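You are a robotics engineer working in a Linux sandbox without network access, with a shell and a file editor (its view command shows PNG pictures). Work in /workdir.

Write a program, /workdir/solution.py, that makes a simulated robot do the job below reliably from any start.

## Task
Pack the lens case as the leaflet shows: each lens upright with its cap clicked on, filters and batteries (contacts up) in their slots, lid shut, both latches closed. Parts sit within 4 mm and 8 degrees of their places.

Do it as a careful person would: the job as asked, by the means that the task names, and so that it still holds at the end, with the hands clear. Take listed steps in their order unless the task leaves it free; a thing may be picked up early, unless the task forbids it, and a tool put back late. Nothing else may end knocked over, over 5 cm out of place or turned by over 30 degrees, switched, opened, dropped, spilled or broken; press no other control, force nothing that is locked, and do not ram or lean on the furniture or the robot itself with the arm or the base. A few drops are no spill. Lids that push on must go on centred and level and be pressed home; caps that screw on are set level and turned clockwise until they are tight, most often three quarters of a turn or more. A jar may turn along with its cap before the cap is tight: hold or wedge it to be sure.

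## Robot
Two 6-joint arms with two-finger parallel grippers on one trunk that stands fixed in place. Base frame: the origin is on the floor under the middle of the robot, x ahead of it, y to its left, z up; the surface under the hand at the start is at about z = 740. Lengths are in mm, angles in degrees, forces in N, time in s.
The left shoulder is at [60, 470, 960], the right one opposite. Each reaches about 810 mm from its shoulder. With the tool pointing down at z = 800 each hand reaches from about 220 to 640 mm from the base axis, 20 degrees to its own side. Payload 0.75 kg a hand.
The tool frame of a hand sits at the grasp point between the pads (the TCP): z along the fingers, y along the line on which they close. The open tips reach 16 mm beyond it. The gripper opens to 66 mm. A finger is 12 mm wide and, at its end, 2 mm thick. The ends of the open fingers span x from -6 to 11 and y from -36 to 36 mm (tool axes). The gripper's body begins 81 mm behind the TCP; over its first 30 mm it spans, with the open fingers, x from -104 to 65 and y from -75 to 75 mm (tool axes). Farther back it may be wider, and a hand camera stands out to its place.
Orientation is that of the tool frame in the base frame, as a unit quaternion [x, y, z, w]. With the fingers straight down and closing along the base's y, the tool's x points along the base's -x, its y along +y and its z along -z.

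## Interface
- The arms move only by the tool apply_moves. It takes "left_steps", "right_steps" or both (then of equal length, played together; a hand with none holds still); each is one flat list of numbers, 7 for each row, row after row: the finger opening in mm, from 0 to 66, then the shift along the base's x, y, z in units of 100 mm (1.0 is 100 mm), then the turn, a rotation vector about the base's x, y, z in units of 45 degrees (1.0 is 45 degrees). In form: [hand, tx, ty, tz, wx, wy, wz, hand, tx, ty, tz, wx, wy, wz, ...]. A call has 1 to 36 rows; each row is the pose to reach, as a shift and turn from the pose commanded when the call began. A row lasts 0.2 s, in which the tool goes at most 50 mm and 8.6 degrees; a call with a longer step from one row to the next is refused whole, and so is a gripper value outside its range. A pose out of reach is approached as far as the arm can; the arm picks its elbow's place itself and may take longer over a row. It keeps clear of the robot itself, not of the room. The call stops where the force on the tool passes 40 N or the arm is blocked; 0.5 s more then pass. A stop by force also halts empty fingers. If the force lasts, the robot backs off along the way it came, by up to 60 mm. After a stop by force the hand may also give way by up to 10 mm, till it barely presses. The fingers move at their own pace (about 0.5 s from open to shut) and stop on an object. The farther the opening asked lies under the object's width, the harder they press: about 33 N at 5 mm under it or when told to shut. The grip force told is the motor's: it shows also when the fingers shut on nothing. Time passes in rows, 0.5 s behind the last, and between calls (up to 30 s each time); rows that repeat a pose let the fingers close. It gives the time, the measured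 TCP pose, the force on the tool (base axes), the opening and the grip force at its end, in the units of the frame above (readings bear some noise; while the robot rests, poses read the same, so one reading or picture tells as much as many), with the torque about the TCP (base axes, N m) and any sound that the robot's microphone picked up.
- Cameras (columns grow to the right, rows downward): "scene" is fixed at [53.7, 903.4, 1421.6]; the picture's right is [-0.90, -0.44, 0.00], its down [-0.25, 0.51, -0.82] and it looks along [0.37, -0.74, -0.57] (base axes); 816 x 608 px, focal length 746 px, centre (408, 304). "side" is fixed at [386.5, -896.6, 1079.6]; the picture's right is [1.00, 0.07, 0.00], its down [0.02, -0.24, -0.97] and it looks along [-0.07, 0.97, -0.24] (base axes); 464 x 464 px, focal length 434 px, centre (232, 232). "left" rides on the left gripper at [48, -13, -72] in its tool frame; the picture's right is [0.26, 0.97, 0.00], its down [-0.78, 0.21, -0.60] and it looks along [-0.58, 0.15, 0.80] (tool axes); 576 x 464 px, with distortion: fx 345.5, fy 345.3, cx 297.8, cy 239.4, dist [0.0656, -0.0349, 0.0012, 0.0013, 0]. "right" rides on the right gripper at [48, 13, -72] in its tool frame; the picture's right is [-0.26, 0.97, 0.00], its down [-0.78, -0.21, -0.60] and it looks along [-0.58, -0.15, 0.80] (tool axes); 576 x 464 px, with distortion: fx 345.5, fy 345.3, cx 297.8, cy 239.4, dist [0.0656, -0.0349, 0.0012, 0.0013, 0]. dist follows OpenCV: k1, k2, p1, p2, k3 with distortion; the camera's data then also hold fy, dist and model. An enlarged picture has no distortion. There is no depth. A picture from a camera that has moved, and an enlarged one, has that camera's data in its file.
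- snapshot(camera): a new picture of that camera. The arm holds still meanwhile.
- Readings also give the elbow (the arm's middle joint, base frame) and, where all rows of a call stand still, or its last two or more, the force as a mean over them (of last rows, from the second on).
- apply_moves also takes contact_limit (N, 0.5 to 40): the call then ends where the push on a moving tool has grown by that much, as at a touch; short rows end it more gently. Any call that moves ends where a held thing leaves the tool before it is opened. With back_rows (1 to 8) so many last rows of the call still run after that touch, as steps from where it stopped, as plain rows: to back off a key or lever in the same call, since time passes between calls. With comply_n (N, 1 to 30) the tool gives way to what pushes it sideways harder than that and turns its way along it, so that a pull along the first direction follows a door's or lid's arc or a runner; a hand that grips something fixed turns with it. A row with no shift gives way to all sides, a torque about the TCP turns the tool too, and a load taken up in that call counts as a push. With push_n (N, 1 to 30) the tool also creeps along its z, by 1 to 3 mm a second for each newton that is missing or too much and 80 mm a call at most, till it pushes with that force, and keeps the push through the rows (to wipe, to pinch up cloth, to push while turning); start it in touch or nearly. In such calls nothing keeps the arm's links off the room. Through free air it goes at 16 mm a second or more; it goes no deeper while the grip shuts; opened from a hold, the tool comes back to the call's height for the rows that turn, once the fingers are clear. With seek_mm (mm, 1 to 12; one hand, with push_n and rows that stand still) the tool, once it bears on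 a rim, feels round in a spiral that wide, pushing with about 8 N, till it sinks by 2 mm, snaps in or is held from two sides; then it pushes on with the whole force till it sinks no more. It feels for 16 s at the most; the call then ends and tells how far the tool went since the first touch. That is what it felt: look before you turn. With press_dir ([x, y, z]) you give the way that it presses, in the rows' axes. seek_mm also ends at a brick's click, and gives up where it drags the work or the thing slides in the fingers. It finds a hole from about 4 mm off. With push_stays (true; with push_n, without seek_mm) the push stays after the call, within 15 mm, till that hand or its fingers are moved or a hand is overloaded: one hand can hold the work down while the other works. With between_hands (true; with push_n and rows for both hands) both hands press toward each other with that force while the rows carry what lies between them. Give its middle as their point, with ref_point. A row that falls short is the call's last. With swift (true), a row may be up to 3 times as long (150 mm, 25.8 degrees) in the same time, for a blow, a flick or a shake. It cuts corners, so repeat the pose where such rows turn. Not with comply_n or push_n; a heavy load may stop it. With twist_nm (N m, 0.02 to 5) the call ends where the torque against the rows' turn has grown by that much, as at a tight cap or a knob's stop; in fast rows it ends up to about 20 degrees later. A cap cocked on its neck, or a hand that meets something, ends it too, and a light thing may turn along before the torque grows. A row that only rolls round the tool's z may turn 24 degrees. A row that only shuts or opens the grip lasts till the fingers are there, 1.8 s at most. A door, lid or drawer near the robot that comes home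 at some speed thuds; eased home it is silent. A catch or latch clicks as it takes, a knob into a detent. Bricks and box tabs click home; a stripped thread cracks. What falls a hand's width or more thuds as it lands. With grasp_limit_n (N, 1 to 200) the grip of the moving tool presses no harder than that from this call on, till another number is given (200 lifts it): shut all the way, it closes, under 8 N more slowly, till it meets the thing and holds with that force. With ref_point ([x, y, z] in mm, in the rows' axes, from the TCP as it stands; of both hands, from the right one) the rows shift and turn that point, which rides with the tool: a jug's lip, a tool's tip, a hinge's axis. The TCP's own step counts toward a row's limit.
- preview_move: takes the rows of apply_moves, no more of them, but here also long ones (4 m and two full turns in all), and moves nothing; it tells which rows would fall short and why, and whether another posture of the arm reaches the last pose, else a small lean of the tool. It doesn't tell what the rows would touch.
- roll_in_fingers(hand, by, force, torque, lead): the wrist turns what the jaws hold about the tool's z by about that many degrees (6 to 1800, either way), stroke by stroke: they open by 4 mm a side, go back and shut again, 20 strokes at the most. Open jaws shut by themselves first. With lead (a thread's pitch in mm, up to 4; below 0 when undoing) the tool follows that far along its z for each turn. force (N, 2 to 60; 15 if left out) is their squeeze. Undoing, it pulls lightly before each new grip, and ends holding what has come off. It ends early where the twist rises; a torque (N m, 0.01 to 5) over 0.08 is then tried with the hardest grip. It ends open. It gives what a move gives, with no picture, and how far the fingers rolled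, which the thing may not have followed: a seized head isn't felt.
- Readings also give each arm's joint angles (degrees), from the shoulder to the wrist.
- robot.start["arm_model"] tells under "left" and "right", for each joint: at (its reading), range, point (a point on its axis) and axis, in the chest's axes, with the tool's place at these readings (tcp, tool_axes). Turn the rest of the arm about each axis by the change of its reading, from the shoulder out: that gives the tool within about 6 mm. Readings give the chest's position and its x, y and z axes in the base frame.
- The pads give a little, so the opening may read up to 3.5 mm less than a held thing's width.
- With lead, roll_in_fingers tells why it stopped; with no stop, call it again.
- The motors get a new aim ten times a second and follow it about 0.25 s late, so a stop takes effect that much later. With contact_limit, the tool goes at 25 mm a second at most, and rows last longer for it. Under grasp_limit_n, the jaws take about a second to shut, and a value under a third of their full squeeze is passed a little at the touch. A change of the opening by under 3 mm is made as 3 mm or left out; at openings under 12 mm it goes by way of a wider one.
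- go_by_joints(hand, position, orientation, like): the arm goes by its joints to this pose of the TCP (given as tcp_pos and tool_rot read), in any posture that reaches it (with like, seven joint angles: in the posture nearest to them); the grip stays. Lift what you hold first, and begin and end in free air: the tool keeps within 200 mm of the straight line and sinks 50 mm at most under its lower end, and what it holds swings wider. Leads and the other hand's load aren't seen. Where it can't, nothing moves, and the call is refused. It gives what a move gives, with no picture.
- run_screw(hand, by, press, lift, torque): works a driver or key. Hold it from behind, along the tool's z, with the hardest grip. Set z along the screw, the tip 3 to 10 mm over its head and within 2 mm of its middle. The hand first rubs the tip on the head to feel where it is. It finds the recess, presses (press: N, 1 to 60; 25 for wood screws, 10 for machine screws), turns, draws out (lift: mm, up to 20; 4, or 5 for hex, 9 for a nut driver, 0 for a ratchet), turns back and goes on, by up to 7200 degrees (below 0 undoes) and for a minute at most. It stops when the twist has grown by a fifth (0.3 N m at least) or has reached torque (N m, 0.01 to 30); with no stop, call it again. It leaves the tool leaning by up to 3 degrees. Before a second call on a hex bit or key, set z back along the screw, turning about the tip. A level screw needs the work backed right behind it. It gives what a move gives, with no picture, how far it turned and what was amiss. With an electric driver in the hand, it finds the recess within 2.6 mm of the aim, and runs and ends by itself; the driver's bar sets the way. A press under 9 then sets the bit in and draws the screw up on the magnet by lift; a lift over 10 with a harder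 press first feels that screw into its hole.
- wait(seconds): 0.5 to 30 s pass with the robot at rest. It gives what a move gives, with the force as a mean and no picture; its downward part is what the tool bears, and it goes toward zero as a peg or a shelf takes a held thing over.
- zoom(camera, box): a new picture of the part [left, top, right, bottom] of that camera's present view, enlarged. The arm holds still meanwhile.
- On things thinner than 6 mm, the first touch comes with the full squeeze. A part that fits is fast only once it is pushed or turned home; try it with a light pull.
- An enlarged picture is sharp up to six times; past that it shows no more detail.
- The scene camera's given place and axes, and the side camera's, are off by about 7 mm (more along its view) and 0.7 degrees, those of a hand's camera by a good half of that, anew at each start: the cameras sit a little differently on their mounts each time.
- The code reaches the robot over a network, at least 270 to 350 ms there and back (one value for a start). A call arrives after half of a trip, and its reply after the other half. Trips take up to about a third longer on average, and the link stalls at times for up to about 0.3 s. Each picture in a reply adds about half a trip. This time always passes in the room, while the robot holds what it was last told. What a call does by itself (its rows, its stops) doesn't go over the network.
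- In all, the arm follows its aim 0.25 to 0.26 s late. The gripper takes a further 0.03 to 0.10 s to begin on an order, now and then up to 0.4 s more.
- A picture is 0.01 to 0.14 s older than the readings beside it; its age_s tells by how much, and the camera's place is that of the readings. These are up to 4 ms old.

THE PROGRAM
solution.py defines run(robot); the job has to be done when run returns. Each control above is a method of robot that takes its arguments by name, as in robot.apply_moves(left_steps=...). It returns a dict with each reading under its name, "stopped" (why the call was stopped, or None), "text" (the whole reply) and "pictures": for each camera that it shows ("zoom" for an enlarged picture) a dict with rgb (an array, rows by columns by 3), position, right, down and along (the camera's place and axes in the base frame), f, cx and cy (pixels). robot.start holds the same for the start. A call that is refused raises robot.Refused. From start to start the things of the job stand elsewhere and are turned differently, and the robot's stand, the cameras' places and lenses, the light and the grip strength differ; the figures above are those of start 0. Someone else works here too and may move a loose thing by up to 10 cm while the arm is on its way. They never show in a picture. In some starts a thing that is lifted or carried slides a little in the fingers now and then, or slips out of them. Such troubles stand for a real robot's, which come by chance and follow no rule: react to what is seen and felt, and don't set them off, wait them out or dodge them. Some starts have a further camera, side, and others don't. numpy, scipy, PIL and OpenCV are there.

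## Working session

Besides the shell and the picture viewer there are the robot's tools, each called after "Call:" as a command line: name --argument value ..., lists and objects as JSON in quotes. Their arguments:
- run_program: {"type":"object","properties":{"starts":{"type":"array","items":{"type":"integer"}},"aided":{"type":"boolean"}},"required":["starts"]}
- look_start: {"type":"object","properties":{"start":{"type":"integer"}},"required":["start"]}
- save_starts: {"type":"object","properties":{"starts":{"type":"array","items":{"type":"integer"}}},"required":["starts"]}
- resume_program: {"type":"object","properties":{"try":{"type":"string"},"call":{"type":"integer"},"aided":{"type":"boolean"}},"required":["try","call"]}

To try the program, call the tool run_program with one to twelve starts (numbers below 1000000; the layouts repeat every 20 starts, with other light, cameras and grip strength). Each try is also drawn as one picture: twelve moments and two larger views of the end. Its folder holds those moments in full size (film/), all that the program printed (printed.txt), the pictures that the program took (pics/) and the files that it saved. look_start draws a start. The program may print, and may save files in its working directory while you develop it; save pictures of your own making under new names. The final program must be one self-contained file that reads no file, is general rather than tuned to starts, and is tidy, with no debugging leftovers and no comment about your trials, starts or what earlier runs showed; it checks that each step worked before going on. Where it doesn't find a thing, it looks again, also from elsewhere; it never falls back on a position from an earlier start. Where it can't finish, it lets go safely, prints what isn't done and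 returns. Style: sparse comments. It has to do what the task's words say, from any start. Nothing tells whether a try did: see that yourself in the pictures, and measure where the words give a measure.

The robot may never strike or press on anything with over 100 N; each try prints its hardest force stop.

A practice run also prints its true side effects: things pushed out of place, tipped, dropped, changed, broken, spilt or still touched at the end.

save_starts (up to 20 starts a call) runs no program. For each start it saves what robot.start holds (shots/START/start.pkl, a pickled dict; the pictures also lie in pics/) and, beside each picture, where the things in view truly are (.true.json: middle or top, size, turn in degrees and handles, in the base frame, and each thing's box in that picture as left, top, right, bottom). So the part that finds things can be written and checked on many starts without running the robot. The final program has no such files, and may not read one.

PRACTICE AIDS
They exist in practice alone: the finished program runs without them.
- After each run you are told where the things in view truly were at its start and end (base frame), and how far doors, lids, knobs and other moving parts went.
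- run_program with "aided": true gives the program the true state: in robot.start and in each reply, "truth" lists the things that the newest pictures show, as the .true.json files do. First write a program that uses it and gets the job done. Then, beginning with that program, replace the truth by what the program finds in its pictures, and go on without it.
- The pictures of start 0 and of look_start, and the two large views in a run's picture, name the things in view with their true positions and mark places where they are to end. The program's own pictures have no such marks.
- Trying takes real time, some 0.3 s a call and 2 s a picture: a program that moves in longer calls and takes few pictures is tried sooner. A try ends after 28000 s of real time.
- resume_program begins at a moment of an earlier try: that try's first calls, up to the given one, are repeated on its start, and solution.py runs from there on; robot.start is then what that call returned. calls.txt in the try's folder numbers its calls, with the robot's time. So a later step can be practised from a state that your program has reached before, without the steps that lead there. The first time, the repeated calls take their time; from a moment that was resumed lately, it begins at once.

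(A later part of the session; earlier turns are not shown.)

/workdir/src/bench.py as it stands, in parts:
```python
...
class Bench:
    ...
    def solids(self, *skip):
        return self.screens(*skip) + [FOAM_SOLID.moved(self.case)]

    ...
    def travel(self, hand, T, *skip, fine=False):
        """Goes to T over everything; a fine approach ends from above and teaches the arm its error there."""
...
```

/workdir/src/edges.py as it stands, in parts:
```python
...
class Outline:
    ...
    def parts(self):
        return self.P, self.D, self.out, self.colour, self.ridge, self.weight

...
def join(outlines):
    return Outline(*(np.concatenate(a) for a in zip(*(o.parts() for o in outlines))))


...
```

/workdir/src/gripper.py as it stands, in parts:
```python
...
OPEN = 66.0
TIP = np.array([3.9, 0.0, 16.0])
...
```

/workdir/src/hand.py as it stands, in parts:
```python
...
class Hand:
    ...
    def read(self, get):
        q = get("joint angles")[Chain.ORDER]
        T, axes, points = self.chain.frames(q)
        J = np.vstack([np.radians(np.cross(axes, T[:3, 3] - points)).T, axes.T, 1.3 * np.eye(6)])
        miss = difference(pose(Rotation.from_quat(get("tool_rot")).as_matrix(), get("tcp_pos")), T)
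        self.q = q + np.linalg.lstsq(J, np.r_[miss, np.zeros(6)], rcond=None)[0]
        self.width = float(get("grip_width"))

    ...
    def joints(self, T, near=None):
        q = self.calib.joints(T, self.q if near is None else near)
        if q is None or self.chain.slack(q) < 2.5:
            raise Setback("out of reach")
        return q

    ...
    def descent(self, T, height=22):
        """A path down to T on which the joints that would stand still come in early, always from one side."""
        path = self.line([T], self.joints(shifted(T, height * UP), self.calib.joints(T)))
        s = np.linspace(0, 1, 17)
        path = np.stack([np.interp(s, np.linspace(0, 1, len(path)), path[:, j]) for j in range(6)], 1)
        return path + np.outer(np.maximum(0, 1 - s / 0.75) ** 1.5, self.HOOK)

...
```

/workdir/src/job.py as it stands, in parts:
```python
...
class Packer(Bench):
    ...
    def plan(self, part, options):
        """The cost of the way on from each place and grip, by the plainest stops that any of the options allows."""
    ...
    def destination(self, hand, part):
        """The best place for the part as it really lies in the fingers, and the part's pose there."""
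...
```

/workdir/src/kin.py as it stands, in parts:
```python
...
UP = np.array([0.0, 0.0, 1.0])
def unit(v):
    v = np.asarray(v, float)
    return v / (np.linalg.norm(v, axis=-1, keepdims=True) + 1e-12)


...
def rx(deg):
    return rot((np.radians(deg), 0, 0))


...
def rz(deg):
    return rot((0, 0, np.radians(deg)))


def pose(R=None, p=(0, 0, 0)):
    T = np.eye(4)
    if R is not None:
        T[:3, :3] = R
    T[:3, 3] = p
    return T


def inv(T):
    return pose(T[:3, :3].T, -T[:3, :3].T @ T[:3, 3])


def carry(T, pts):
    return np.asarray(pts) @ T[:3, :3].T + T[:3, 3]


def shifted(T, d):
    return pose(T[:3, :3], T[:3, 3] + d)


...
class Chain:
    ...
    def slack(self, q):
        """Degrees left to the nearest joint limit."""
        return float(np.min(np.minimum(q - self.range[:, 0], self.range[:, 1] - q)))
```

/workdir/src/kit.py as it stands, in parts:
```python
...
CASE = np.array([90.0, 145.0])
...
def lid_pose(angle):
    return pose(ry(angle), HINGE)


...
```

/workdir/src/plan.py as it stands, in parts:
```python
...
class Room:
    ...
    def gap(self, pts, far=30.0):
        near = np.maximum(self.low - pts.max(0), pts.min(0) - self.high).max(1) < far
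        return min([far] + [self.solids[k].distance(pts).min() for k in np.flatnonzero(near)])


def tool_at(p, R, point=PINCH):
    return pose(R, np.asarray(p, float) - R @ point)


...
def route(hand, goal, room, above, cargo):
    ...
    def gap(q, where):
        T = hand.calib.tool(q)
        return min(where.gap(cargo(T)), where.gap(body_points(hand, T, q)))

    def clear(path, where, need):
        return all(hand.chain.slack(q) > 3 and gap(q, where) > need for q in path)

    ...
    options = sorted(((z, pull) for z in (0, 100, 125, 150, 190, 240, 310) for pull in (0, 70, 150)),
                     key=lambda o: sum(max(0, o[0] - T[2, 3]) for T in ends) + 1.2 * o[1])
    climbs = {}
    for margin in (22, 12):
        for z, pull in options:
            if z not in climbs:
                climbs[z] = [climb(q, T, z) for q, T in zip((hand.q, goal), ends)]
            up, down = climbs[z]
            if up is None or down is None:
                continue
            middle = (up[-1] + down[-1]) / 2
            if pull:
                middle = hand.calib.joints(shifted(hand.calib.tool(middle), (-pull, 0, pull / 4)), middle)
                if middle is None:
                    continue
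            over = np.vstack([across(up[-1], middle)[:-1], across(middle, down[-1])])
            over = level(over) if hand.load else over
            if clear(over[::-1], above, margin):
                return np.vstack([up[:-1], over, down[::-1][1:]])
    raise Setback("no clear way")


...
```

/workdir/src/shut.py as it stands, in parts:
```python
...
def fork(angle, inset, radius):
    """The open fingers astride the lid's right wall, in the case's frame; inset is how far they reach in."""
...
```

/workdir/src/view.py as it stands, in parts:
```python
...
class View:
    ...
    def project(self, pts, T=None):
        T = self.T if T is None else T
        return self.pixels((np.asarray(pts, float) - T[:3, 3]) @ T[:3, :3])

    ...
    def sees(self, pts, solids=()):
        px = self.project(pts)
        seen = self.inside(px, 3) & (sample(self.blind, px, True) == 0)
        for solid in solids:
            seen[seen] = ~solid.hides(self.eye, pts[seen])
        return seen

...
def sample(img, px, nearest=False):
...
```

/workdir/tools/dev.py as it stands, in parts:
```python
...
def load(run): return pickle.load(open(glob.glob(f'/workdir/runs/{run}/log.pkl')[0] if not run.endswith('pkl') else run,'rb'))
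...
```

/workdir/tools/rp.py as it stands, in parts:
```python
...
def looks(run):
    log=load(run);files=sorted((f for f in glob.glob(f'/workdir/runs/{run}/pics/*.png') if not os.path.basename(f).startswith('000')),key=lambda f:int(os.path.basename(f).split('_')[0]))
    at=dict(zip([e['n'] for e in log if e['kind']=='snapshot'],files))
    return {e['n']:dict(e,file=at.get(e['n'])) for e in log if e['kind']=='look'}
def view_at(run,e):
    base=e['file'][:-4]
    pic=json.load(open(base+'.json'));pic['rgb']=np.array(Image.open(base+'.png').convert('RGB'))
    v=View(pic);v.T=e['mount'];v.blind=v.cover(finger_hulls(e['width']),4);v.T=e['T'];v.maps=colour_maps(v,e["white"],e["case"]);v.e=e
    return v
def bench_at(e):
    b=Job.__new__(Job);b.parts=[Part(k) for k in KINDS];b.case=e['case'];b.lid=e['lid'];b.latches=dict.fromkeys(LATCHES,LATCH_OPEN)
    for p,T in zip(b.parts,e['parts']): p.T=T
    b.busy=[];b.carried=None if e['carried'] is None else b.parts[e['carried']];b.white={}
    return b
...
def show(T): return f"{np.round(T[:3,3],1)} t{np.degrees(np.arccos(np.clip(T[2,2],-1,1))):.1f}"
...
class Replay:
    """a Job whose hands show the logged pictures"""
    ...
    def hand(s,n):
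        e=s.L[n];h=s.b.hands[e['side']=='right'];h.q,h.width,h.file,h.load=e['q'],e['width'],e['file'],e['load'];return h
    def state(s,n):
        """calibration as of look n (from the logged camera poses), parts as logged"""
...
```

View /workdir/tmp/m.png

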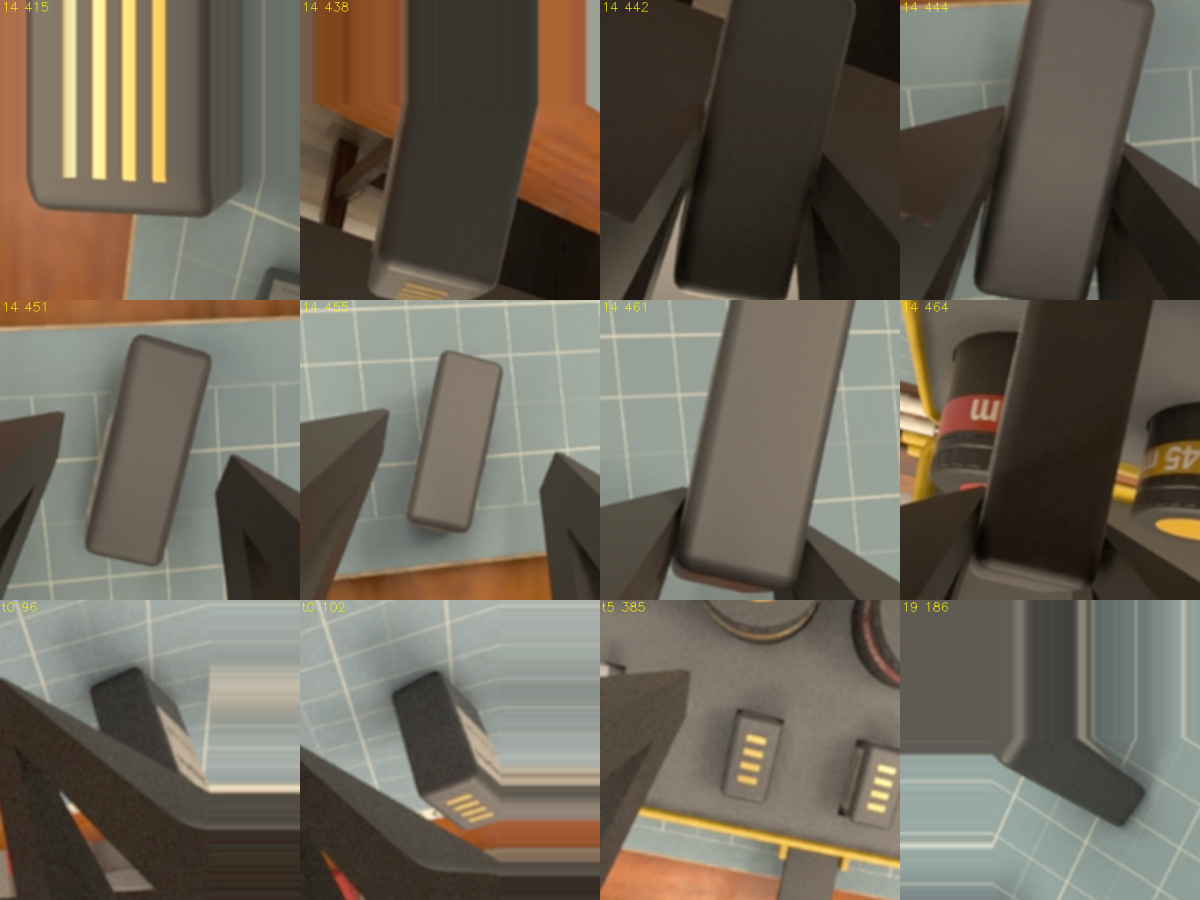

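```bash
cd /workdir; cat src/view.py src/shapes.py; cat > tmp/d4.py <<'E'
exec(open('/workdir/tools/rp.py').read())
rows=[]
PATCH=np.array([(x,y,28.0) for x in (-2.5,0,2.5) for y in np.arange(-10.5,11,0.75)])
RIMP=np.array([(x,y,28.0) for x in (-7,7) for y in np.arange(-14,15,2.0)])
for run in sorted(os.path.basename(d) for d in glob.glob('/workdir/runs/026_*')):
    L=looks(run);log=load(run)
    truths={};o=None;last=[]
    for e in log:
        ts=(e.get('r') or {}).get('truth',[])
        for t in ts:
            if t['name']=='lens case' and o is None: o=np.array([t['centre'][0]+6,t['centre'][1],751])
        if ts: last=ts
        truths[e['n']]=last
    for n,e in L.items():
        if e['lid']==0 or e['file'] is None: continue
        v=None;b=bench_at(e)
        for k in (11,12):
            T=e['parts'][k]
            if T is None: continue
            ts=[t for t in truths[n] if t['name'].endswith('battery') and np.linalg.norm(t['centre']-o-T[:3,3])<5]
            if not ts or 20<ts[0]['tilt']<160: continue
            if (T[2,2]>0)!=(ts[0]['tilt']<90): T=T@pose(rx(180))
            if np.linalg.norm(T[:3,3]-e['T'][:3,3])>420: continue
            v=v or view_at(run,e)
            for gold,E in ((1,T),(0,T@pose(rx(180)))):
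                P=carry(E,PATCH);Q=carry(E,RIMP);d=v.eye-P.mean(0);c=unit(d)@E[:3,2]
                if c<0.1 or not v.sees(P,b.solids(b.parts[k])).all(): continue
                Q=Q[v.sees(Q)]
                a,r=sample(v.img,v.project(P)),sample(v.img,v.project(Q))
                ye=lambda c:(c[:,0]+c[:,1])/2-c[:,2]
                base=np.median(r.mean(1))
                rows.append((gold,c,np.linalg.norm(d),(np.percentile(ye(a),85)-np.median(ye(r))),np.percentile(a.mean(1),85)/base,base,int(run.split('start')[1]),n))
R=np.array(rows);np.save('/workdir/tmp/gold.npy',R)
for g in (0,1):
    for lo,hi in ((0.1,0.2),(0.2,0.35),(0.35,0.6),(0.6,1.1)):
        S=R[(R[:,0]==g)&(R[:,1]>lo)&(R[:,1]<=hi)]
        if len(S): print(g,lo,len(S),np.percentile(S[:,3],[0,1,5,50,95,100]).round(0),np.percentile(S[:,4],[0,1,5,50,95,100]).round(2))
S=R[(R[:,0]==1)&(R[:,1]>0.2)];print(S[np.argsort(S[:,3])[:14]].round(2))
E
python3 tmp/d4.py
```

```text
import cv2
import numpy as np
from kin import *


class View:
    """One picture, freed of its lens's distortion; T is the camera's pose, blind marks pixels of no use."""

    def __init__(self, pic):
        self.h, self.w = pic["rgb"].shape[:2]
        self.f = np.array([pic["f"], pic.get("fy", pic["f"])])
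        self.c = np.array([pic["cx"], pic["cy"]]) - 0.5
        K = np.array([[self.f[0], 0, self.c[0]], [0, self.f[1], self.c[1]], [0, 0, 1]])
        source = cv2.initUndistortRectifyMap(K, np.array(pic.get("dist", np.zeros(5))), None, K, (self.w, self.h),
                                             cv2.CV_32FC2)[0]
        rgb = cv2.remap(np.float32(pic["rgb"]), source, None, cv2.INTER_CUBIC, borderMode=cv2.BORDER_REPLICATE)
        self.img = cv2.GaussianBlur(np.maximum(rgb, 0), (0, 0), 0.7)
        self.blind = np.uint8(~self.inside(source, 0))
        axes = np.array([pic["right"], pic["down"], pic["along"]]).T
        self.read = pose(Rotation.from_matrix(axes).as_matrix(), pic["position"])
        self.T = self.read.copy()

    @property
    def eye(self):
        return self.T[:3, 3]

    def pixels(self, P):
        return np.clip(P[..., :2] / np.maximum(P[..., 2:], 1e-3), -9, 9) * self.f + self.c

    def project(self, pts, T=None):
        T = self.T if T is None else T
        return self.pixels((np.asarray(pts, float) - T[:3, 3]) @ T[:3, :3])

    def on_plane(self, px, z):
        d = np.column_stack([(px - self.c) / self.f, np.ones(len(px))]) @ self.T[:3, :3].T
        return self.eye + d * ((z - self.eye[2]) / np.minimum(d[:, 2:], -1e-3))

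    def inside(self, px, margin=2):
        return (px[..., 0] > margin) & (px[..., 0] < self.w - 1 - margin) & \
               (px[..., 1] > margin) & (px[..., 1] < self.h - 1 - margin)

    def sees(self, pts, solids=()):
        px = self.project(pts)
        seen = self.inside(px, 3) & (sample(self.blind, px, True) == 0)
        for solid in solids:
            seen[seen] = ~solid.hides(self.eye, pts[seen])
        return seen

    def cover(self, clouds, grow=0):
        """Pixels that are blind or lie behind the convex hulls of clouds of points."""
        mask = np.zeros((self.h, self.w), np.uint8)
        for pts in clouds:
            Q = (pts - self.eye) @ self.T[:3, :3]
            Q = Q[Q[:, 2] > 4]
            if len(Q) > 2:
                cv2.fillConvexPoly(mask, cv2.convexHull(np.round(self.pixels(Q)).astype(np.int32)), 1)
        return self.blind | cv2.dilate(mask, np.ones((2 * grow + 1,) * 2, np.uint8))


def sample(img, px, nearest=False):
    flat = np.float32(px).reshape(-1, 2)
    n = len(flat)
    padded = np.zeros((n // 512 * 512 + 512, 2), np.float32)
    padded[:n] = flat
    out = cv2.remap(img, padded.reshape(-1, 512, 2), None, cv2.INTER_NEAREST if nearest else cv2.INTER_LINEAR,
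                    borderMode=cv2.BORDER_REPLICATE)
    return out.reshape((-1,) + img.shape[2:])[:n].reshape(px.shape[:-1] + img.shape[2:])
import numpy as np
from edges import *

X, Y = np.eye(3)[:2]


class Solid:
    """A box or a cylinder round its z, by the pose of its middle and its half sizes."""

    def __init__(self, T, half, round_=False):
        self.T, self.half, self.round = T, np.asarray(half, float), round_

    def moved(self, T):
        return Solid(T @ self.T, self.half, self.round)

    def distance(self, pts):
        p = np.abs((pts - self.T[:3, 3]) @ self.T[:3, :3])
        if self.round:
            d = np.stack([np.hypot(p[..., 0], p[..., 1]) - self.half[0], p[..., 2] - self.half[2]], -1)
        else:
            d = p - self.half
        return np.linalg.norm(np.maximum(d, 0), axis=-1) + np.minimum(d.max(-1), 0)

    def hides(self, eye, pts):
        a, d = (eye - self.T[:3, 3]) @ self.T[:3, :3], (pts - eye) @ self.T[:3, :3] + 1e-9
        low, high = (-self.half - a) / d, (self.half - a) / d
        if self.round:
            dd = np.sum(d[:, :2] ** 2, 1)
            middle = -(d[:, :2] @ a[:2]) / dd
            chord = np.sqrt(np.maximum(middle ** 2 - (a[:2] @ a[:2] - self.half[0] ** 2) / dd, 0))
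            low[:, :2], high[:, :2] = (middle - chord)[:, None], (middle + chord)[:, None]
        enter, leave = np.minimum(low, high).max(1), np.maximum(low, high).min(1)
        return (enter < leave) & (leave > 0) & (enter < 0.995)

    def points(self, step=25.0):
        """Points all over the solid's surface."""
        axes = [np.linspace(-h, h, int(np.ceil(2 * h / step)) + 1) for h in self.half]
        if self.round:
            ends = [circle((0, 0, z), r, 12).P for z in axes[2][[0, -1]] for r in np.arange(step / 2, self.half[0], step)]
            P = np.concatenate([circle((0, 0, z), self.half[0], 20).P for z in axes[2]] + ends)
        else:
            P = np.stack(np.meshgrid(*axes), -1).reshape(-1, 3)
            P = P[np.any(np.abs(P) > self.half - 1e-6, 1)]
        return carry(self.T, P)


def block(low, high):
    low, high = np.asarray(low, float), np.asarray(high, float)
    return Solid(pose(None, (low + high) / 2), (high - low) / 2)


class Contour:
    """Edges of a body, each between two faces a and b. Rims show as its silhouette, creases where both faces show."""

    def __init__(self):
        self.pieces = []

    def add(self, outline, a, b=None, rim=False, crease=0.0, bulge=0.0):
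        n = len(outline.P)
        faces = [np.broadcast_to(v, (n, 3)) for v in (a, a if b is None else b)]
        self.pieces.append((outline, *faces, np.full(n, rim), np.full(n, crease), np.full(n, bulge)))
        outlines, *rest = zip(*self.pieces)
        self.all = join(outlines)
        self.a, self.b, self.rim, self.crease, self.bulge = map(np.concatenate, rest)
        return self

    def mark(self, outline, face):
        return self.add(outline, face, crease=1.0)

    def box(self, half, step, bulge=0.0, trim=2.0, crease=0.0, **kw):
        for u, v, w in (np.eye(3), np.eye(3)[[1, 2, 0]], np.eye(3)[[2, 0, 1]]):
            for a, b in ((u, v), (u, -v), (-u, v), (-u, -v)):
                middle = (a + b) * (half - bulge)
                self.add(segment(middle - w * half, middle + w * half, a + b, step, trim, **kw), a, b, True, crease, bulge)
        return self

    def drum(self, r, low, high, n, step):
        for z, end in ((low, -UP), (high, UP)):
            ring = circle((0, 0, z), r, n)
            self.add(ring, end, ring.out, True)
        for z in np.arange(low + step / 2, high - step / 4, step):
            ring = circle((0, 0, z), r, n)
            self.add(Outline(ring.P, UP, ring.out), ring.out @ rz(180 / n), ring.out @ rz(-180 / n), True)
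        return self

    def seen_from(self, eye):
        o = self.all
        ray = unit(eye - o.P)
        a, b = np.sum(self.a * ray, 1), np.sum(self.b * ray, 1)
        rim = self.rim & (a * b < 0)
        across = unit(np.cross(o.D, ray))
        across *= np.sign(np.sum(across * (self.a + self.b), 1))[:, None]
        out = np.where(rim[:, None], across, o.out)
        weight = np.where(rim, 1.0, self.crease * (np.minimum(a, b) > 0.22)) * o.weight
        return Outline(o.P + self.bulge[:, None] * out, o.D, out, o.colour, o.ridge, weight)[weight > 0]
0 0.6 1 [2. 2. 2. 2. 2. 2.] [1.1 1.1 1.1 1.1 1.1 1.1]
1 0.1 3 [ 4.  4.  6. 25. 37. 38.] [1.1  1.1  1.11 1.18 1.2  1.21]
1 0.2 245 [-9. -7. -2. 13. 40. 54.] [0.96 0.99 1.03 1.16 1.28 1.51]
1 0.35 148 [ 10.  12.  18.  47. 118. 128.] [1.01 1.07 1.16 1.47 2.28 2.44]
1 0.6 266 [ 17.  20.  42.  79. 117. 128.] [1.3  1.33 1.41 2.06 3.04 4.14]
[[  1.     0.28 331.58  -8.59   0.97  75.59  10.   338.  ]
 [  1.     0.28 331.53  -7.45   0.99  78.24  10.   334.  ]
 [  1.     0.3  333.32  -7.31   1.    75.62  10.   332.  ]
 [  1.     0.28 330.81  -6.62   0.99  71.7   10.   340.  ]
 [  1.     0.29 330.19  -4.33   1.02  71.6   10.   336.  ]
 [  1.     0.28 375.    -3.31   1.01  74.22  10.   375.  ]
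 [  1.     0.25 372.43  -3.22   1.    73.64  10.   385.  ]
 [  1.     0.25 371.98  -3.17   1.02  78.56  10.   377.  ]
 [  1.     0.25 372.26  -2.96   0.96  73.4   10.   381.  ]
 [  1.     0.24 372.79  -2.42   1.04  74.01  10.   383.  ]
 [  1.     0.27 345.68  -2.01   1.03  70.85  12.   295.  ]
 [  1.     0.26 359.98  -1.95   1.03  68.94   7.   393.  ]
 [  1.     0.28 379.07  -1.9    1.05  71.22  12.   320.  ]
 [  1.     0.25 343.43  -1.77   1.01  76.82  12.   297.  ]]
```

```bash
cd /workdir; cat tmp/c2.py; cat > tmp/d5.py <<'E'
exec(open('/workdir/tools/rp.py').read())
import plan
R=Replay('026_start4');b=R.state(204);h=R.hand(204);b.busy=[h];part=b.carried;b.held=inv(h.T)@part.T;b.width=47.2;h.synced=True
b.onward=b.plan(part,[])[0]
place,final=b.destination(h,part)
T=shifted(final@inv(b.held),30*UP)
print(show(T),h.q.round(0),h.joints(T,h.calib.joints(T)).round(0),h.chain.slack(h.q))
down=h.descent(T);print(down[0].round(0),h.chain.slack(down[0]))
src=open('/workdir/src/plan.py').read().replace("            if up is None or down is None:\n","            print(margin,z,pull,up is None,down is None)\n            if up is None or down is None:\n").replace("            if clear(over[::-1]","            print('   ',[(round(hand.chain.slack(q)),round(gap(q,above))) for q in over[::4]])\n            if clear(over[::-1]")
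g={};exec(src,g)
import bench;bench.route=g['route']
h.follow=lambda *a,**k:None;h.adapt=lambda:None
b.travel(h,T,fine=True)
E
python3 tmp/d5.py 2>&1 | head -50; cat src/kin.py | sed -n 55,119p
```

```text
exec(open('/workdir/tools/rp.py').read())
for run,n,k in (('025_start7',147,4),('025_start2',846,6),('025_start5',36,6)):
    R=Replay(run);n=max(m for m in R.L if m<=n+1 and R.L[m]['parts'][k] is not None) if n>40 else 40;b=R.state(n);b.carried=None;p=b.parts[k];print(run,n,p.name,show(p.T))
    lens=b.lens_for(p)
    if not lens.packed: lens.T=b.seats(lens)[0].T;lens.packed=True
    t=time.time()
    try:
        h,g,tool=b.choose_grip(p);print(h.side,'pitch',angle_between(g.G,pose(tool_rot(0,0,0))),angle_between(g.G,pose(tool_rot(0,0,180))),'tool',tool[:3,2],time.time()-t)
        b.carried=p;b.held=inv(g.G);b.width=g.width;pl,fin=b.destination(h,p);print(show(fin),show(pl.rest.T),(fin@g.G)[:3,2])
    except Setback as e: print(e,time.time()-t)
[ 22.   35.2 113.1] t164.8 [12. 44. 62.  0. 86.  1.] [  56.   57.   36.   -2.   69. -167.] 25.62370127398527
[  57.   57.   32.   -3.   73. -166.] 9.063726821206984
22 0 0 False False
    [(26, 23), (22, 24), (20, 25), (18, -5), (17, -22), (17, -17), (17, -22), (18, -22), (18, -16), (17, 8), (15, 30)]
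22 100 0 False False
    [(26, 23), (22, 24), (20, 25), (18, -5), (17, -22), (17, -17), (17, -22), (18, -22), (18, -16), (17, 8), (15, 30)]
22 125 0 False False
    [(27, 30), (24, 30), (21, 30), (19, -6), (18, -22), (18, -19), (18, -22), (18, -22), (18, -15), (17, 9), (15, 30)]
22 150 0 False False
    [(28, 30), (25, 30), (22, 30), (20, -8), (19, -18), (18, -19), (19, -22), (19, -22), (19, -12), (18, 12), (15, 30)]
22 0 70 False False
    [(26, 23), (25, 28), (26, 22), (27, -18), (29, 8), (32, -5), (29, 7), (27, 8), (24, 15), (21, 25), (17, 30)]
22 100 70 False False
    [(26, 23), (25, 28), (26, 22), (27, -18), (29, 8), (32, -5), (29, 7), (27, 8), (24, 15), (21, 25), (17, 30)]
22 125 70 False False
    [(27, 30), (27, 30), (27, 23), (28, -21), (30, 11), (33, 2), (30, 9), (27, 10), (25, 16), (21, 26), (18, 30)]
22 190 0 False False
    [(26, 30), (24, 30), (23, 30), (21, 25), (20, 18), (20, -2), (21, -18), (21, -19), (21, 0), (21, 24), (17, 30)]
22 150 70 False False
    [(28, 30), (28, 30), (28, 23), (29, -10), (31, 18), (34, 17), (31, 15), (28, 14), (25, 19), (22, 29), (18, 30)]
22 0 150 False False
    [(26, 23), (28, 30), (31, -11), (35, 15), (40, 30), (42, 30), (38, 30), (33, 30), (29, 30), (24, 30), (19, 30)]
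22 100 150 False False
    [(26, 23), (28, 30), (31, -11), (35, 15), (40, 30), (42, 30), (38, 30), (33, 30), (29, 30), (24, 30), (19, 30)]
22 125 150 False False
    [(27, 30), (29, 30), (33, -7), (37, 18), (41, 30), (43, 30), (39, 30), (34, 30), (29, 30), (24, 30), (19, 30)]
22 190 70 False False
    [(26, 30), (26, 30), (27, 30), (31, 30), (34, 30), (36, 30), (33, 27), (31, 27), (28, 30), (25, 30), (20, 30)]
    return pose(T[:3, :3], T[:3, 3] + d)


def angle_between(A, B):
    return float(np.degrees(np.arccos(np.clip((np.trace(A[:3, :3].T @ B[:3, :3]) - 1) / 2, -1, 1))))


def tool_rot(heading, tilt, spin=0.0):
    """Fingers lean by tilt towards heading; with spin 0 the camera is on that far side."""
    return rz(heading) @ ry(-tilt) @ np.diag([1.0, -1.0, -1.0]) @ rz(spin)


class Chain:
    """Kinematics of one arm; angles are six joint readings in degrees."""
    ORDER = [0, 1, 3, 4, 5, 6]

    def __init__(self, model, chest):
        P = np.array(model["point"])[self.ORDER]
        A = unit(np.array(model["axis"])[self.ORDER])
        at = np.array(model["at"])[self.ORDER]
        self.range = np.array(model["range"])[self.ORDER]
        self.shoulder = P[1] + chest
        tcp, tool_z = np.array(model["tcp"]), np.array(model["tool_axes"])[2]
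        upper, fore = P[2] - P[1], P[4] - P[2]
        self.upper, self.fore = np.linalg.norm(upper), np.linalg.norm(fore)
        self.hand = np.linalg.norm(tcp - P[4])
        self.crank = np.degrees(np.arccos(upper[2] / self.upper)) * np.sign(np.cross(UP, upper) @ A[1]) - at[1]
        self.sign = np.array([np.sign(A[0, 2]), 1, 1, np.sign(A[3] @ fore), 1, np.sign(A[5] @ tool_z)])

    def frames(self, q):
        a = np.asarray(q) * self.sign
        R0 = rz(a[0])
        elbow = self.shoulder + R0 @ ry(a[1] + self.crank)[:, 2] * self.upper
        R2 = R0 @ ry(a[1] + a[2])
        wrist = elbow + R2[:, 2] * self.fore
        R3 = R2 @ rz(a[3])
        R5 = R3 @ ry(a[4]) @ rz(a[5])
        axes = np.array([UP, R0[:, 1], R0[:, 1], R2[:, 2], R3[:, 1], R5[:, 2]]) * self.sign[:, None]
        points = np.array([self.shoulder, self.shoulder, elbow, wrist, wrist, wrist])
        return pose(R5, wrist + R5[:, 2] * self.hand), axes, points

    def fk(self, q):
        return self.frames(q)[0]

    def ik(self, T, near=None):
        """Elbow-up solution with the wrist bent downwards, or None where out of reach."""
        w = T[:3, 3] - T[:3, 2] * self.hand - self.shoulder
        d = np.linalg.norm(w)
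        if not 60 < d < self.upper + self.fore - 0.5:
            return None
        yaw = np.degrees(np.arctan2(w[1], w[0]))
        line = np.degrees(np.arccos(w[2] / d))
        up = line - np.degrees(np.arccos((self.upper ** 2 + d * d - self.fore ** 2) / (2 * self.upper * d)))
        fo = line + np.degrees(np.arccos((self.fore ** 2 + d * d - self.upper ** 2) / (2 * self.fore * d)))
        M = (rz(yaw) @ ry(fo)).T @ T[:3, :3]
        a = np.array([yaw, up - self.crank, fo - up + self.crank, np.degrees(np.arctan2(M[1, 2], M[0, 2])),
                      np.degrees(np.arccos(np.clip(M[2, 2], -1, 1))), np.degrees(np.arctan2(M[2, 1], -M[2, 0]))])
        q = a * self.sign
        if near is not None:
            q[[3, 5]] += 360 * np.round((near[[3, 5]] - q[[3, 5]]) / 360)
        return q

    def slack(self, q):
        """Degrees left to the nearest joint limit."""
        return float(np.min(np.minimum(q - self.range[:, 0], self.range[:, 1] - q)))
```

```bash
cd /workdir; cat > tmp/d6.py <<'E'
exec(open('/workdir/tools/rp.py').read())
for run,n in (('026_start7',505),('026_start18',490),('026_start0',449),('026_start2',442),('026_start5',396)):
    R=Replay(run);b=R.state(max(m for m in R.L if m<=n));h=b.hands[1]
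    print(run,h.calib.base()[:3,3].round(0))
    for r in (150,110,70):
        out=[]
        for a,i in ((100,-25),(100,13),(85,13),(70,13),(40,13),(0,13),(0,-50)):
            q=h.calib.joints(b.case@fork(a,i,r));out.append('None' if q is None else f"{q[1]:.0f},{q[2]:.0f},{q[3]:.0f},{q[4]:.0f}")
        print(r,' | '.join(out))
E
python3 tmp/d6.py; cat src/calib.py | sed -n 1,69p
```

```text
026_start7 [-462.  -67. -749.]
150 65,43,93,81 | 70,35,94,78 | 63,46,92,81 | 56,57,87,82 | 44,77,77,74 | 38,105,99,52 | 35,112,96,57
110 68,46,94,82 | 72,38,95,78 | 65,45,92,81 | 56,57,87,82 | 44,77,77,74 | 38,105,99,52 | 35,112,96,57
70 72,46,95,82 | 76,38,96,78 | 68,43,92,81 | 56,57,87,82 | 44,77,77,74 | 38,105,99,52 | 35,112,96,57
026_start18 [-409.  -71. -751.]
150 53,70,101,81 | 55,65,102,77 | 51,71,99,80 | 46,78,94,80 | 36,93,86,69 | 33,116,113,50 | 30,124,108,56
110 56,71,102,82 | 59,66,104,78 | 53,70,99,80 | 46,78,94,80 | 36,93,86,69 | 33,116,113,50 | 30,124,108,56
70 61,71,103,82 | 63,66,105,79 | 56,69,100,80 | 46,78,94,80 | 36,93,86,69 | 33,116,113,50 | 30,124,108,56
026_start0 [-405.  -17. -747.]
150 51,74,94,86 | 53,70,96,82 | 48,76,92,85 | 44,83,87,85 | 34,98,79,74 | 31,121,105,55 | 29,128,98,60
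110 55,75,94,86 | 57,71,97,83 | 51,75,92,85 | 44,83,87,85 | 34,98,79,74 | 31,121,105,55 | 29,128,98,60
70 60,75,95,87 | 61,71,97,83 | 54,74,93,85 | 44,83,87,85 | 34,98,79,74 | 31,121,105,55 | 29,128,98,60
026_start2 [-405.  -20. -751.]
150 50,75,97,84 | 52,72,99,80 | 47,78,96,83 | 42,85,91,82 | 32,100,82,71 | 30,123,109,53 | 28,129,101,58
110 54,77,98,84 | 55,73,100,81 | 50,77,96,83 | 42,85,91,82 | 32,100,82,71 | 30,123,109,53 | 28,129,101,58
70 58,77,98,85 | 60,73,101,81 | 53,76,96,83 | 42,85,91,82 | 32,100,82,71 | 30,123,109,53 | 28,129,101,58
026_start5 [-402.  -20. -752.]
150 50,76,97,84 | 51,73,99,80 | 47,79,95,82 | 42,85,91,82 | 32,100,82,71 | 30,124,109,53 | 28,130,101,58
110 54,77,97,84 | 55,74,100,81 | 49,78,95,83 | 42,85,91,82 | 32,100,82,71 | 30,124,109,53 | 28,130,101,58
70 58,77,98,84 | 59,74,100,81 | 52,77,96,83 | 42,85,91,82 | 32,100,82,71 | 30,124,109,53 | 28,130,101,58
import numpy as np
from kit import *


class Calibration:
    """What the pictures tell of one arm's true pose: its stand, its joints' offsets and its camera's mount."""
    SPREAD = np.array([12, 12, 8, 0.3, 0.3, 3.0] + [1.0, 1.2, 1.2, 2.0, 2.0, 2.0] + [1.2] * 3 + [0.25] * 3)
    WOBBLE = np.diag([0.5, 0.5, 0.5, 0.14, 0.14, 0.1]) ** 2

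    def __init__(self, chain, mount):
        self.chain, self.mount = chain, mount
        self.restart(np.eye(4))

    def restart(self, stand):
        self.stand, self.x, self.cov = stand, np.zeros(18), np.diag(self.SPREAD ** 2)
        self.seen, self.fix = [], None

    def base(self):
        return nudged(self.stand, self.x[:6])

    def seat(self):
        return self.mount @ pose(rot(np.radians(self.x[15:])), self.x[12:15])

    def camera(self, q):
        """The camera's pose at readings q, and its derivatives by the unknowns."""
        B = self.base()
        T, axes, points = self.chain.frames(q + self.x[6:12])
        C = B @ T @ self.seat()
        turns = np.concatenate([np.eye(3), axes @ B[:3, :3].T, C[:3, :3].T])
        about = np.concatenate([[B[:3, 3]] * 3, carry(B, points), [C[:3, 3]] * 3])
        J = np.zeros((6, 18))
        J[:3, :3], J[:3, 12:15] = np.eye(3), C[:3, :3]
        J[:, np.r_[3:12, 15:18]] = np.column_stack([np.radians(np.cross(turns, C[:3, 3] - about)), turns]).T
        return C, J

    def expect(self, q):
        C, J = self.camera(q)
        return C, J @ self.cov @ J.T + 2 * self.WOBBLE

    def learn(self, q, C, info):
        self.seen = self.seen[-70:] + [(q, C, info - info @ np.linalg.solve(info + np.linalg.inv(self.WOBBLE), info))]
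        for _ in range(2):
            H, b = np.diag(self.SPREAD ** -2), -self.x / self.SPREAD ** 2
            for q_seen, C_seen, W in self.seen:
                model, J = self.camera(q_seen)
                r = difference(C_seen, model)
                W = W / (1 + r @ W @ r / 30)
                H, b = H + J.T @ W @ J, b + J.T @ W @ r
            self.cov = np.linalg.inv(H)
            self.x = self.x + self.cov @ b
        self.fix = None
        tool = self.tool(q)
        self.fix = (tool, difference(C @ inv(self.mount), tool))

    def local(self, T):
        """What the last picture showed beyond the model; it fades with the distance from there."""
        if self.fix is None:
            return np.zeros(6)
        at, fix = self.fix
        return fix * np.exp(-np.sum((T[:3, 3] - at[:3, 3]) ** 2) / 120 ** 2 - angle_between(T, at) ** 2 / 30 ** 2)

    def tool(self, q):
        T = self.base() @ self.chain.fk(q + self.x[6:12]) @ self.seat() @ inv(self.mount)
        return nudged(T, self.local(T))

    def joints(self, T, near=None):
        T = nudged(T, -self.local(T))
        q = self.chain.ik(inv(self.base()) @ T @ self.mount @ inv(self.seat()), near)
        return None if q is None else q - self.x[6:12]
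```

```bash
cd /workdir; cat > tmp/d6.py <<'E'
exec(open('/workdir/tools/rp.py').read())
def fork(angle, inset, dip):
    lean, drop = np.interp(angle, [40, 100], [25, 5]), np.interp(angle, [0, 30, 100], [-2.5, 3, 10])
    z = rz(-np.interp(angle, [40, 100], [0, dip])) @ rx(-lean) @ Y
    y = unit(UP - z * z[2])
    return lid_pose(angle) @ tool_at((-150, inset - CASE[1], -drop), np.column_stack([np.cross(y, z), y, z]), TIP - OPEN / 2 * Y)
for run,n in (('026_start7',505),('026_start18',490),('026_start0',449)):
    R=Replay(run);b=R.state(max(m for m in R.L if m<=n));h=b.hands[1]
    print(run,h.calib.base()[:3,3].round(0),h.chain.range.tolist())
    for r in (0,12,25,35):
        out=[]
        for a,i in ((100,-25),(100,13),(85,13),(70,13),(40,13),(0,13),(0,-50)):
            q=h.calib.joints(b.case@fork(a,i,r));out.append('None' if q is None else f"{q[1]:.0f},{q[2]:.0f},{q[3]:.0f},{q[4]:.0f},{q[5]:.0f}")
        print(r,' | '.join(out))
E
python3 tmp/d6.py
```

```text
026_start7 [-462.  -67. -749.] [[-175.0, 175.0], [-104.0, 70.0], [2.0, 178.0], [-175.0, 175.0], [-105.0, 126.0], [-175.0, 175.0]]
0 65,43,93,81,81 | 70,35,94,78,86 | 63,46,92,81,67 | 56,57,87,82,49 | 44,77,77,74,16 | 38,105,99,52,-48 | 35,112,96,57,-53
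12 64,37,80,81,92 | 70,25,79,78,99 | 59,47,83,78,73 | 53,60,83,78,52 | 44,77,77,74,16 | 38,105,99,52,-48 | 35,112,96,57,-53
25 69,18,65,86,109 | None | 56,46,72,76,81 | 49,62,78,74,56 | 44,77,77,74,16 | 38,105,99,52,-48 | 35,112,96,57,-53
35 None | None | 55,43,64,75,89 | 47,63,73,71,60 | 44,77,77,74,16 | 38,105,99,52,-48 | 35,112,96,57,-53
026_start18 [-409.  -71. -751.] [[-175.0, 175.0], [-104.0, 70.0], [2.0, 178.0], [-175.0, 175.0], [-105.0, 126.0], [-175.0, 175.0]]
0 53,70,101,81,70 | 55,65,102,77,72 | 51,71,99,80,56 | 46,78,94,80,41 | 36,93,86,69,11 | 33,116,113,50,-55 | 30,124,108,56,-59
12 50,67,88,77,80 | 52,61,89,74,83 | 47,72,91,75,63 | 43,80,91,75,44 | 36,93,86,69,11 | 33,116,113,50,-55 | 30,124,108,56,-59
25 48,60,73,76,92 | 51,54,73,74,97 | 43,71,81,70,72 | 39,81,86,70,49 | 36,93,86,69,11 | 33,116,113,50,-55 | 30,124,108,56,-59
35 49,53,62,79,103 | 53,44,61,78,108 | 42,69,72,68,80 | 37,82,82,66,54 | 36,93,86,69,11 | 33,116,113,50,-55 | 30,124,108,56,-59
026_start0 [-405.  -17. -747.] [[-175.0, 175.0], [-104.0, 70.0], [2.0, 178.0], [-175.0, 175.0], [-105.0, 126.0], [-175.0, 175.0]]
0 51,74,94,86,65 | 53,70,96,82,67 | 48,76,92,85,51 | 44,83,87,85,35 | 34,98,79,74,4 | 31,121,105,55,-61 | 29,128,98,60,-64
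12 48,71,82,81,74 | 49,67,83,78,76 | 44,77,85,79,57 | 40,85,84,80,39 | 34,98,79,74,4 | 31,121,105,55,-61 | 29,128,98,60,-64
25 46,65,68,80,85 | 48,61,69,77,89 | 41,76,76,74,65 | 37,86,80,74,43 | 34,98,79,74,4 | 31,121,105,55,-61 | 29,128,98,60,-64
35 45,59,57,81,95 | 48,54,57,79,99 | 39,75,68,71,73 | 35,87,76,71,47 | 34,98,79,74,4 | 31,121,105,55,-61 | 29,128,98,60,-64
```

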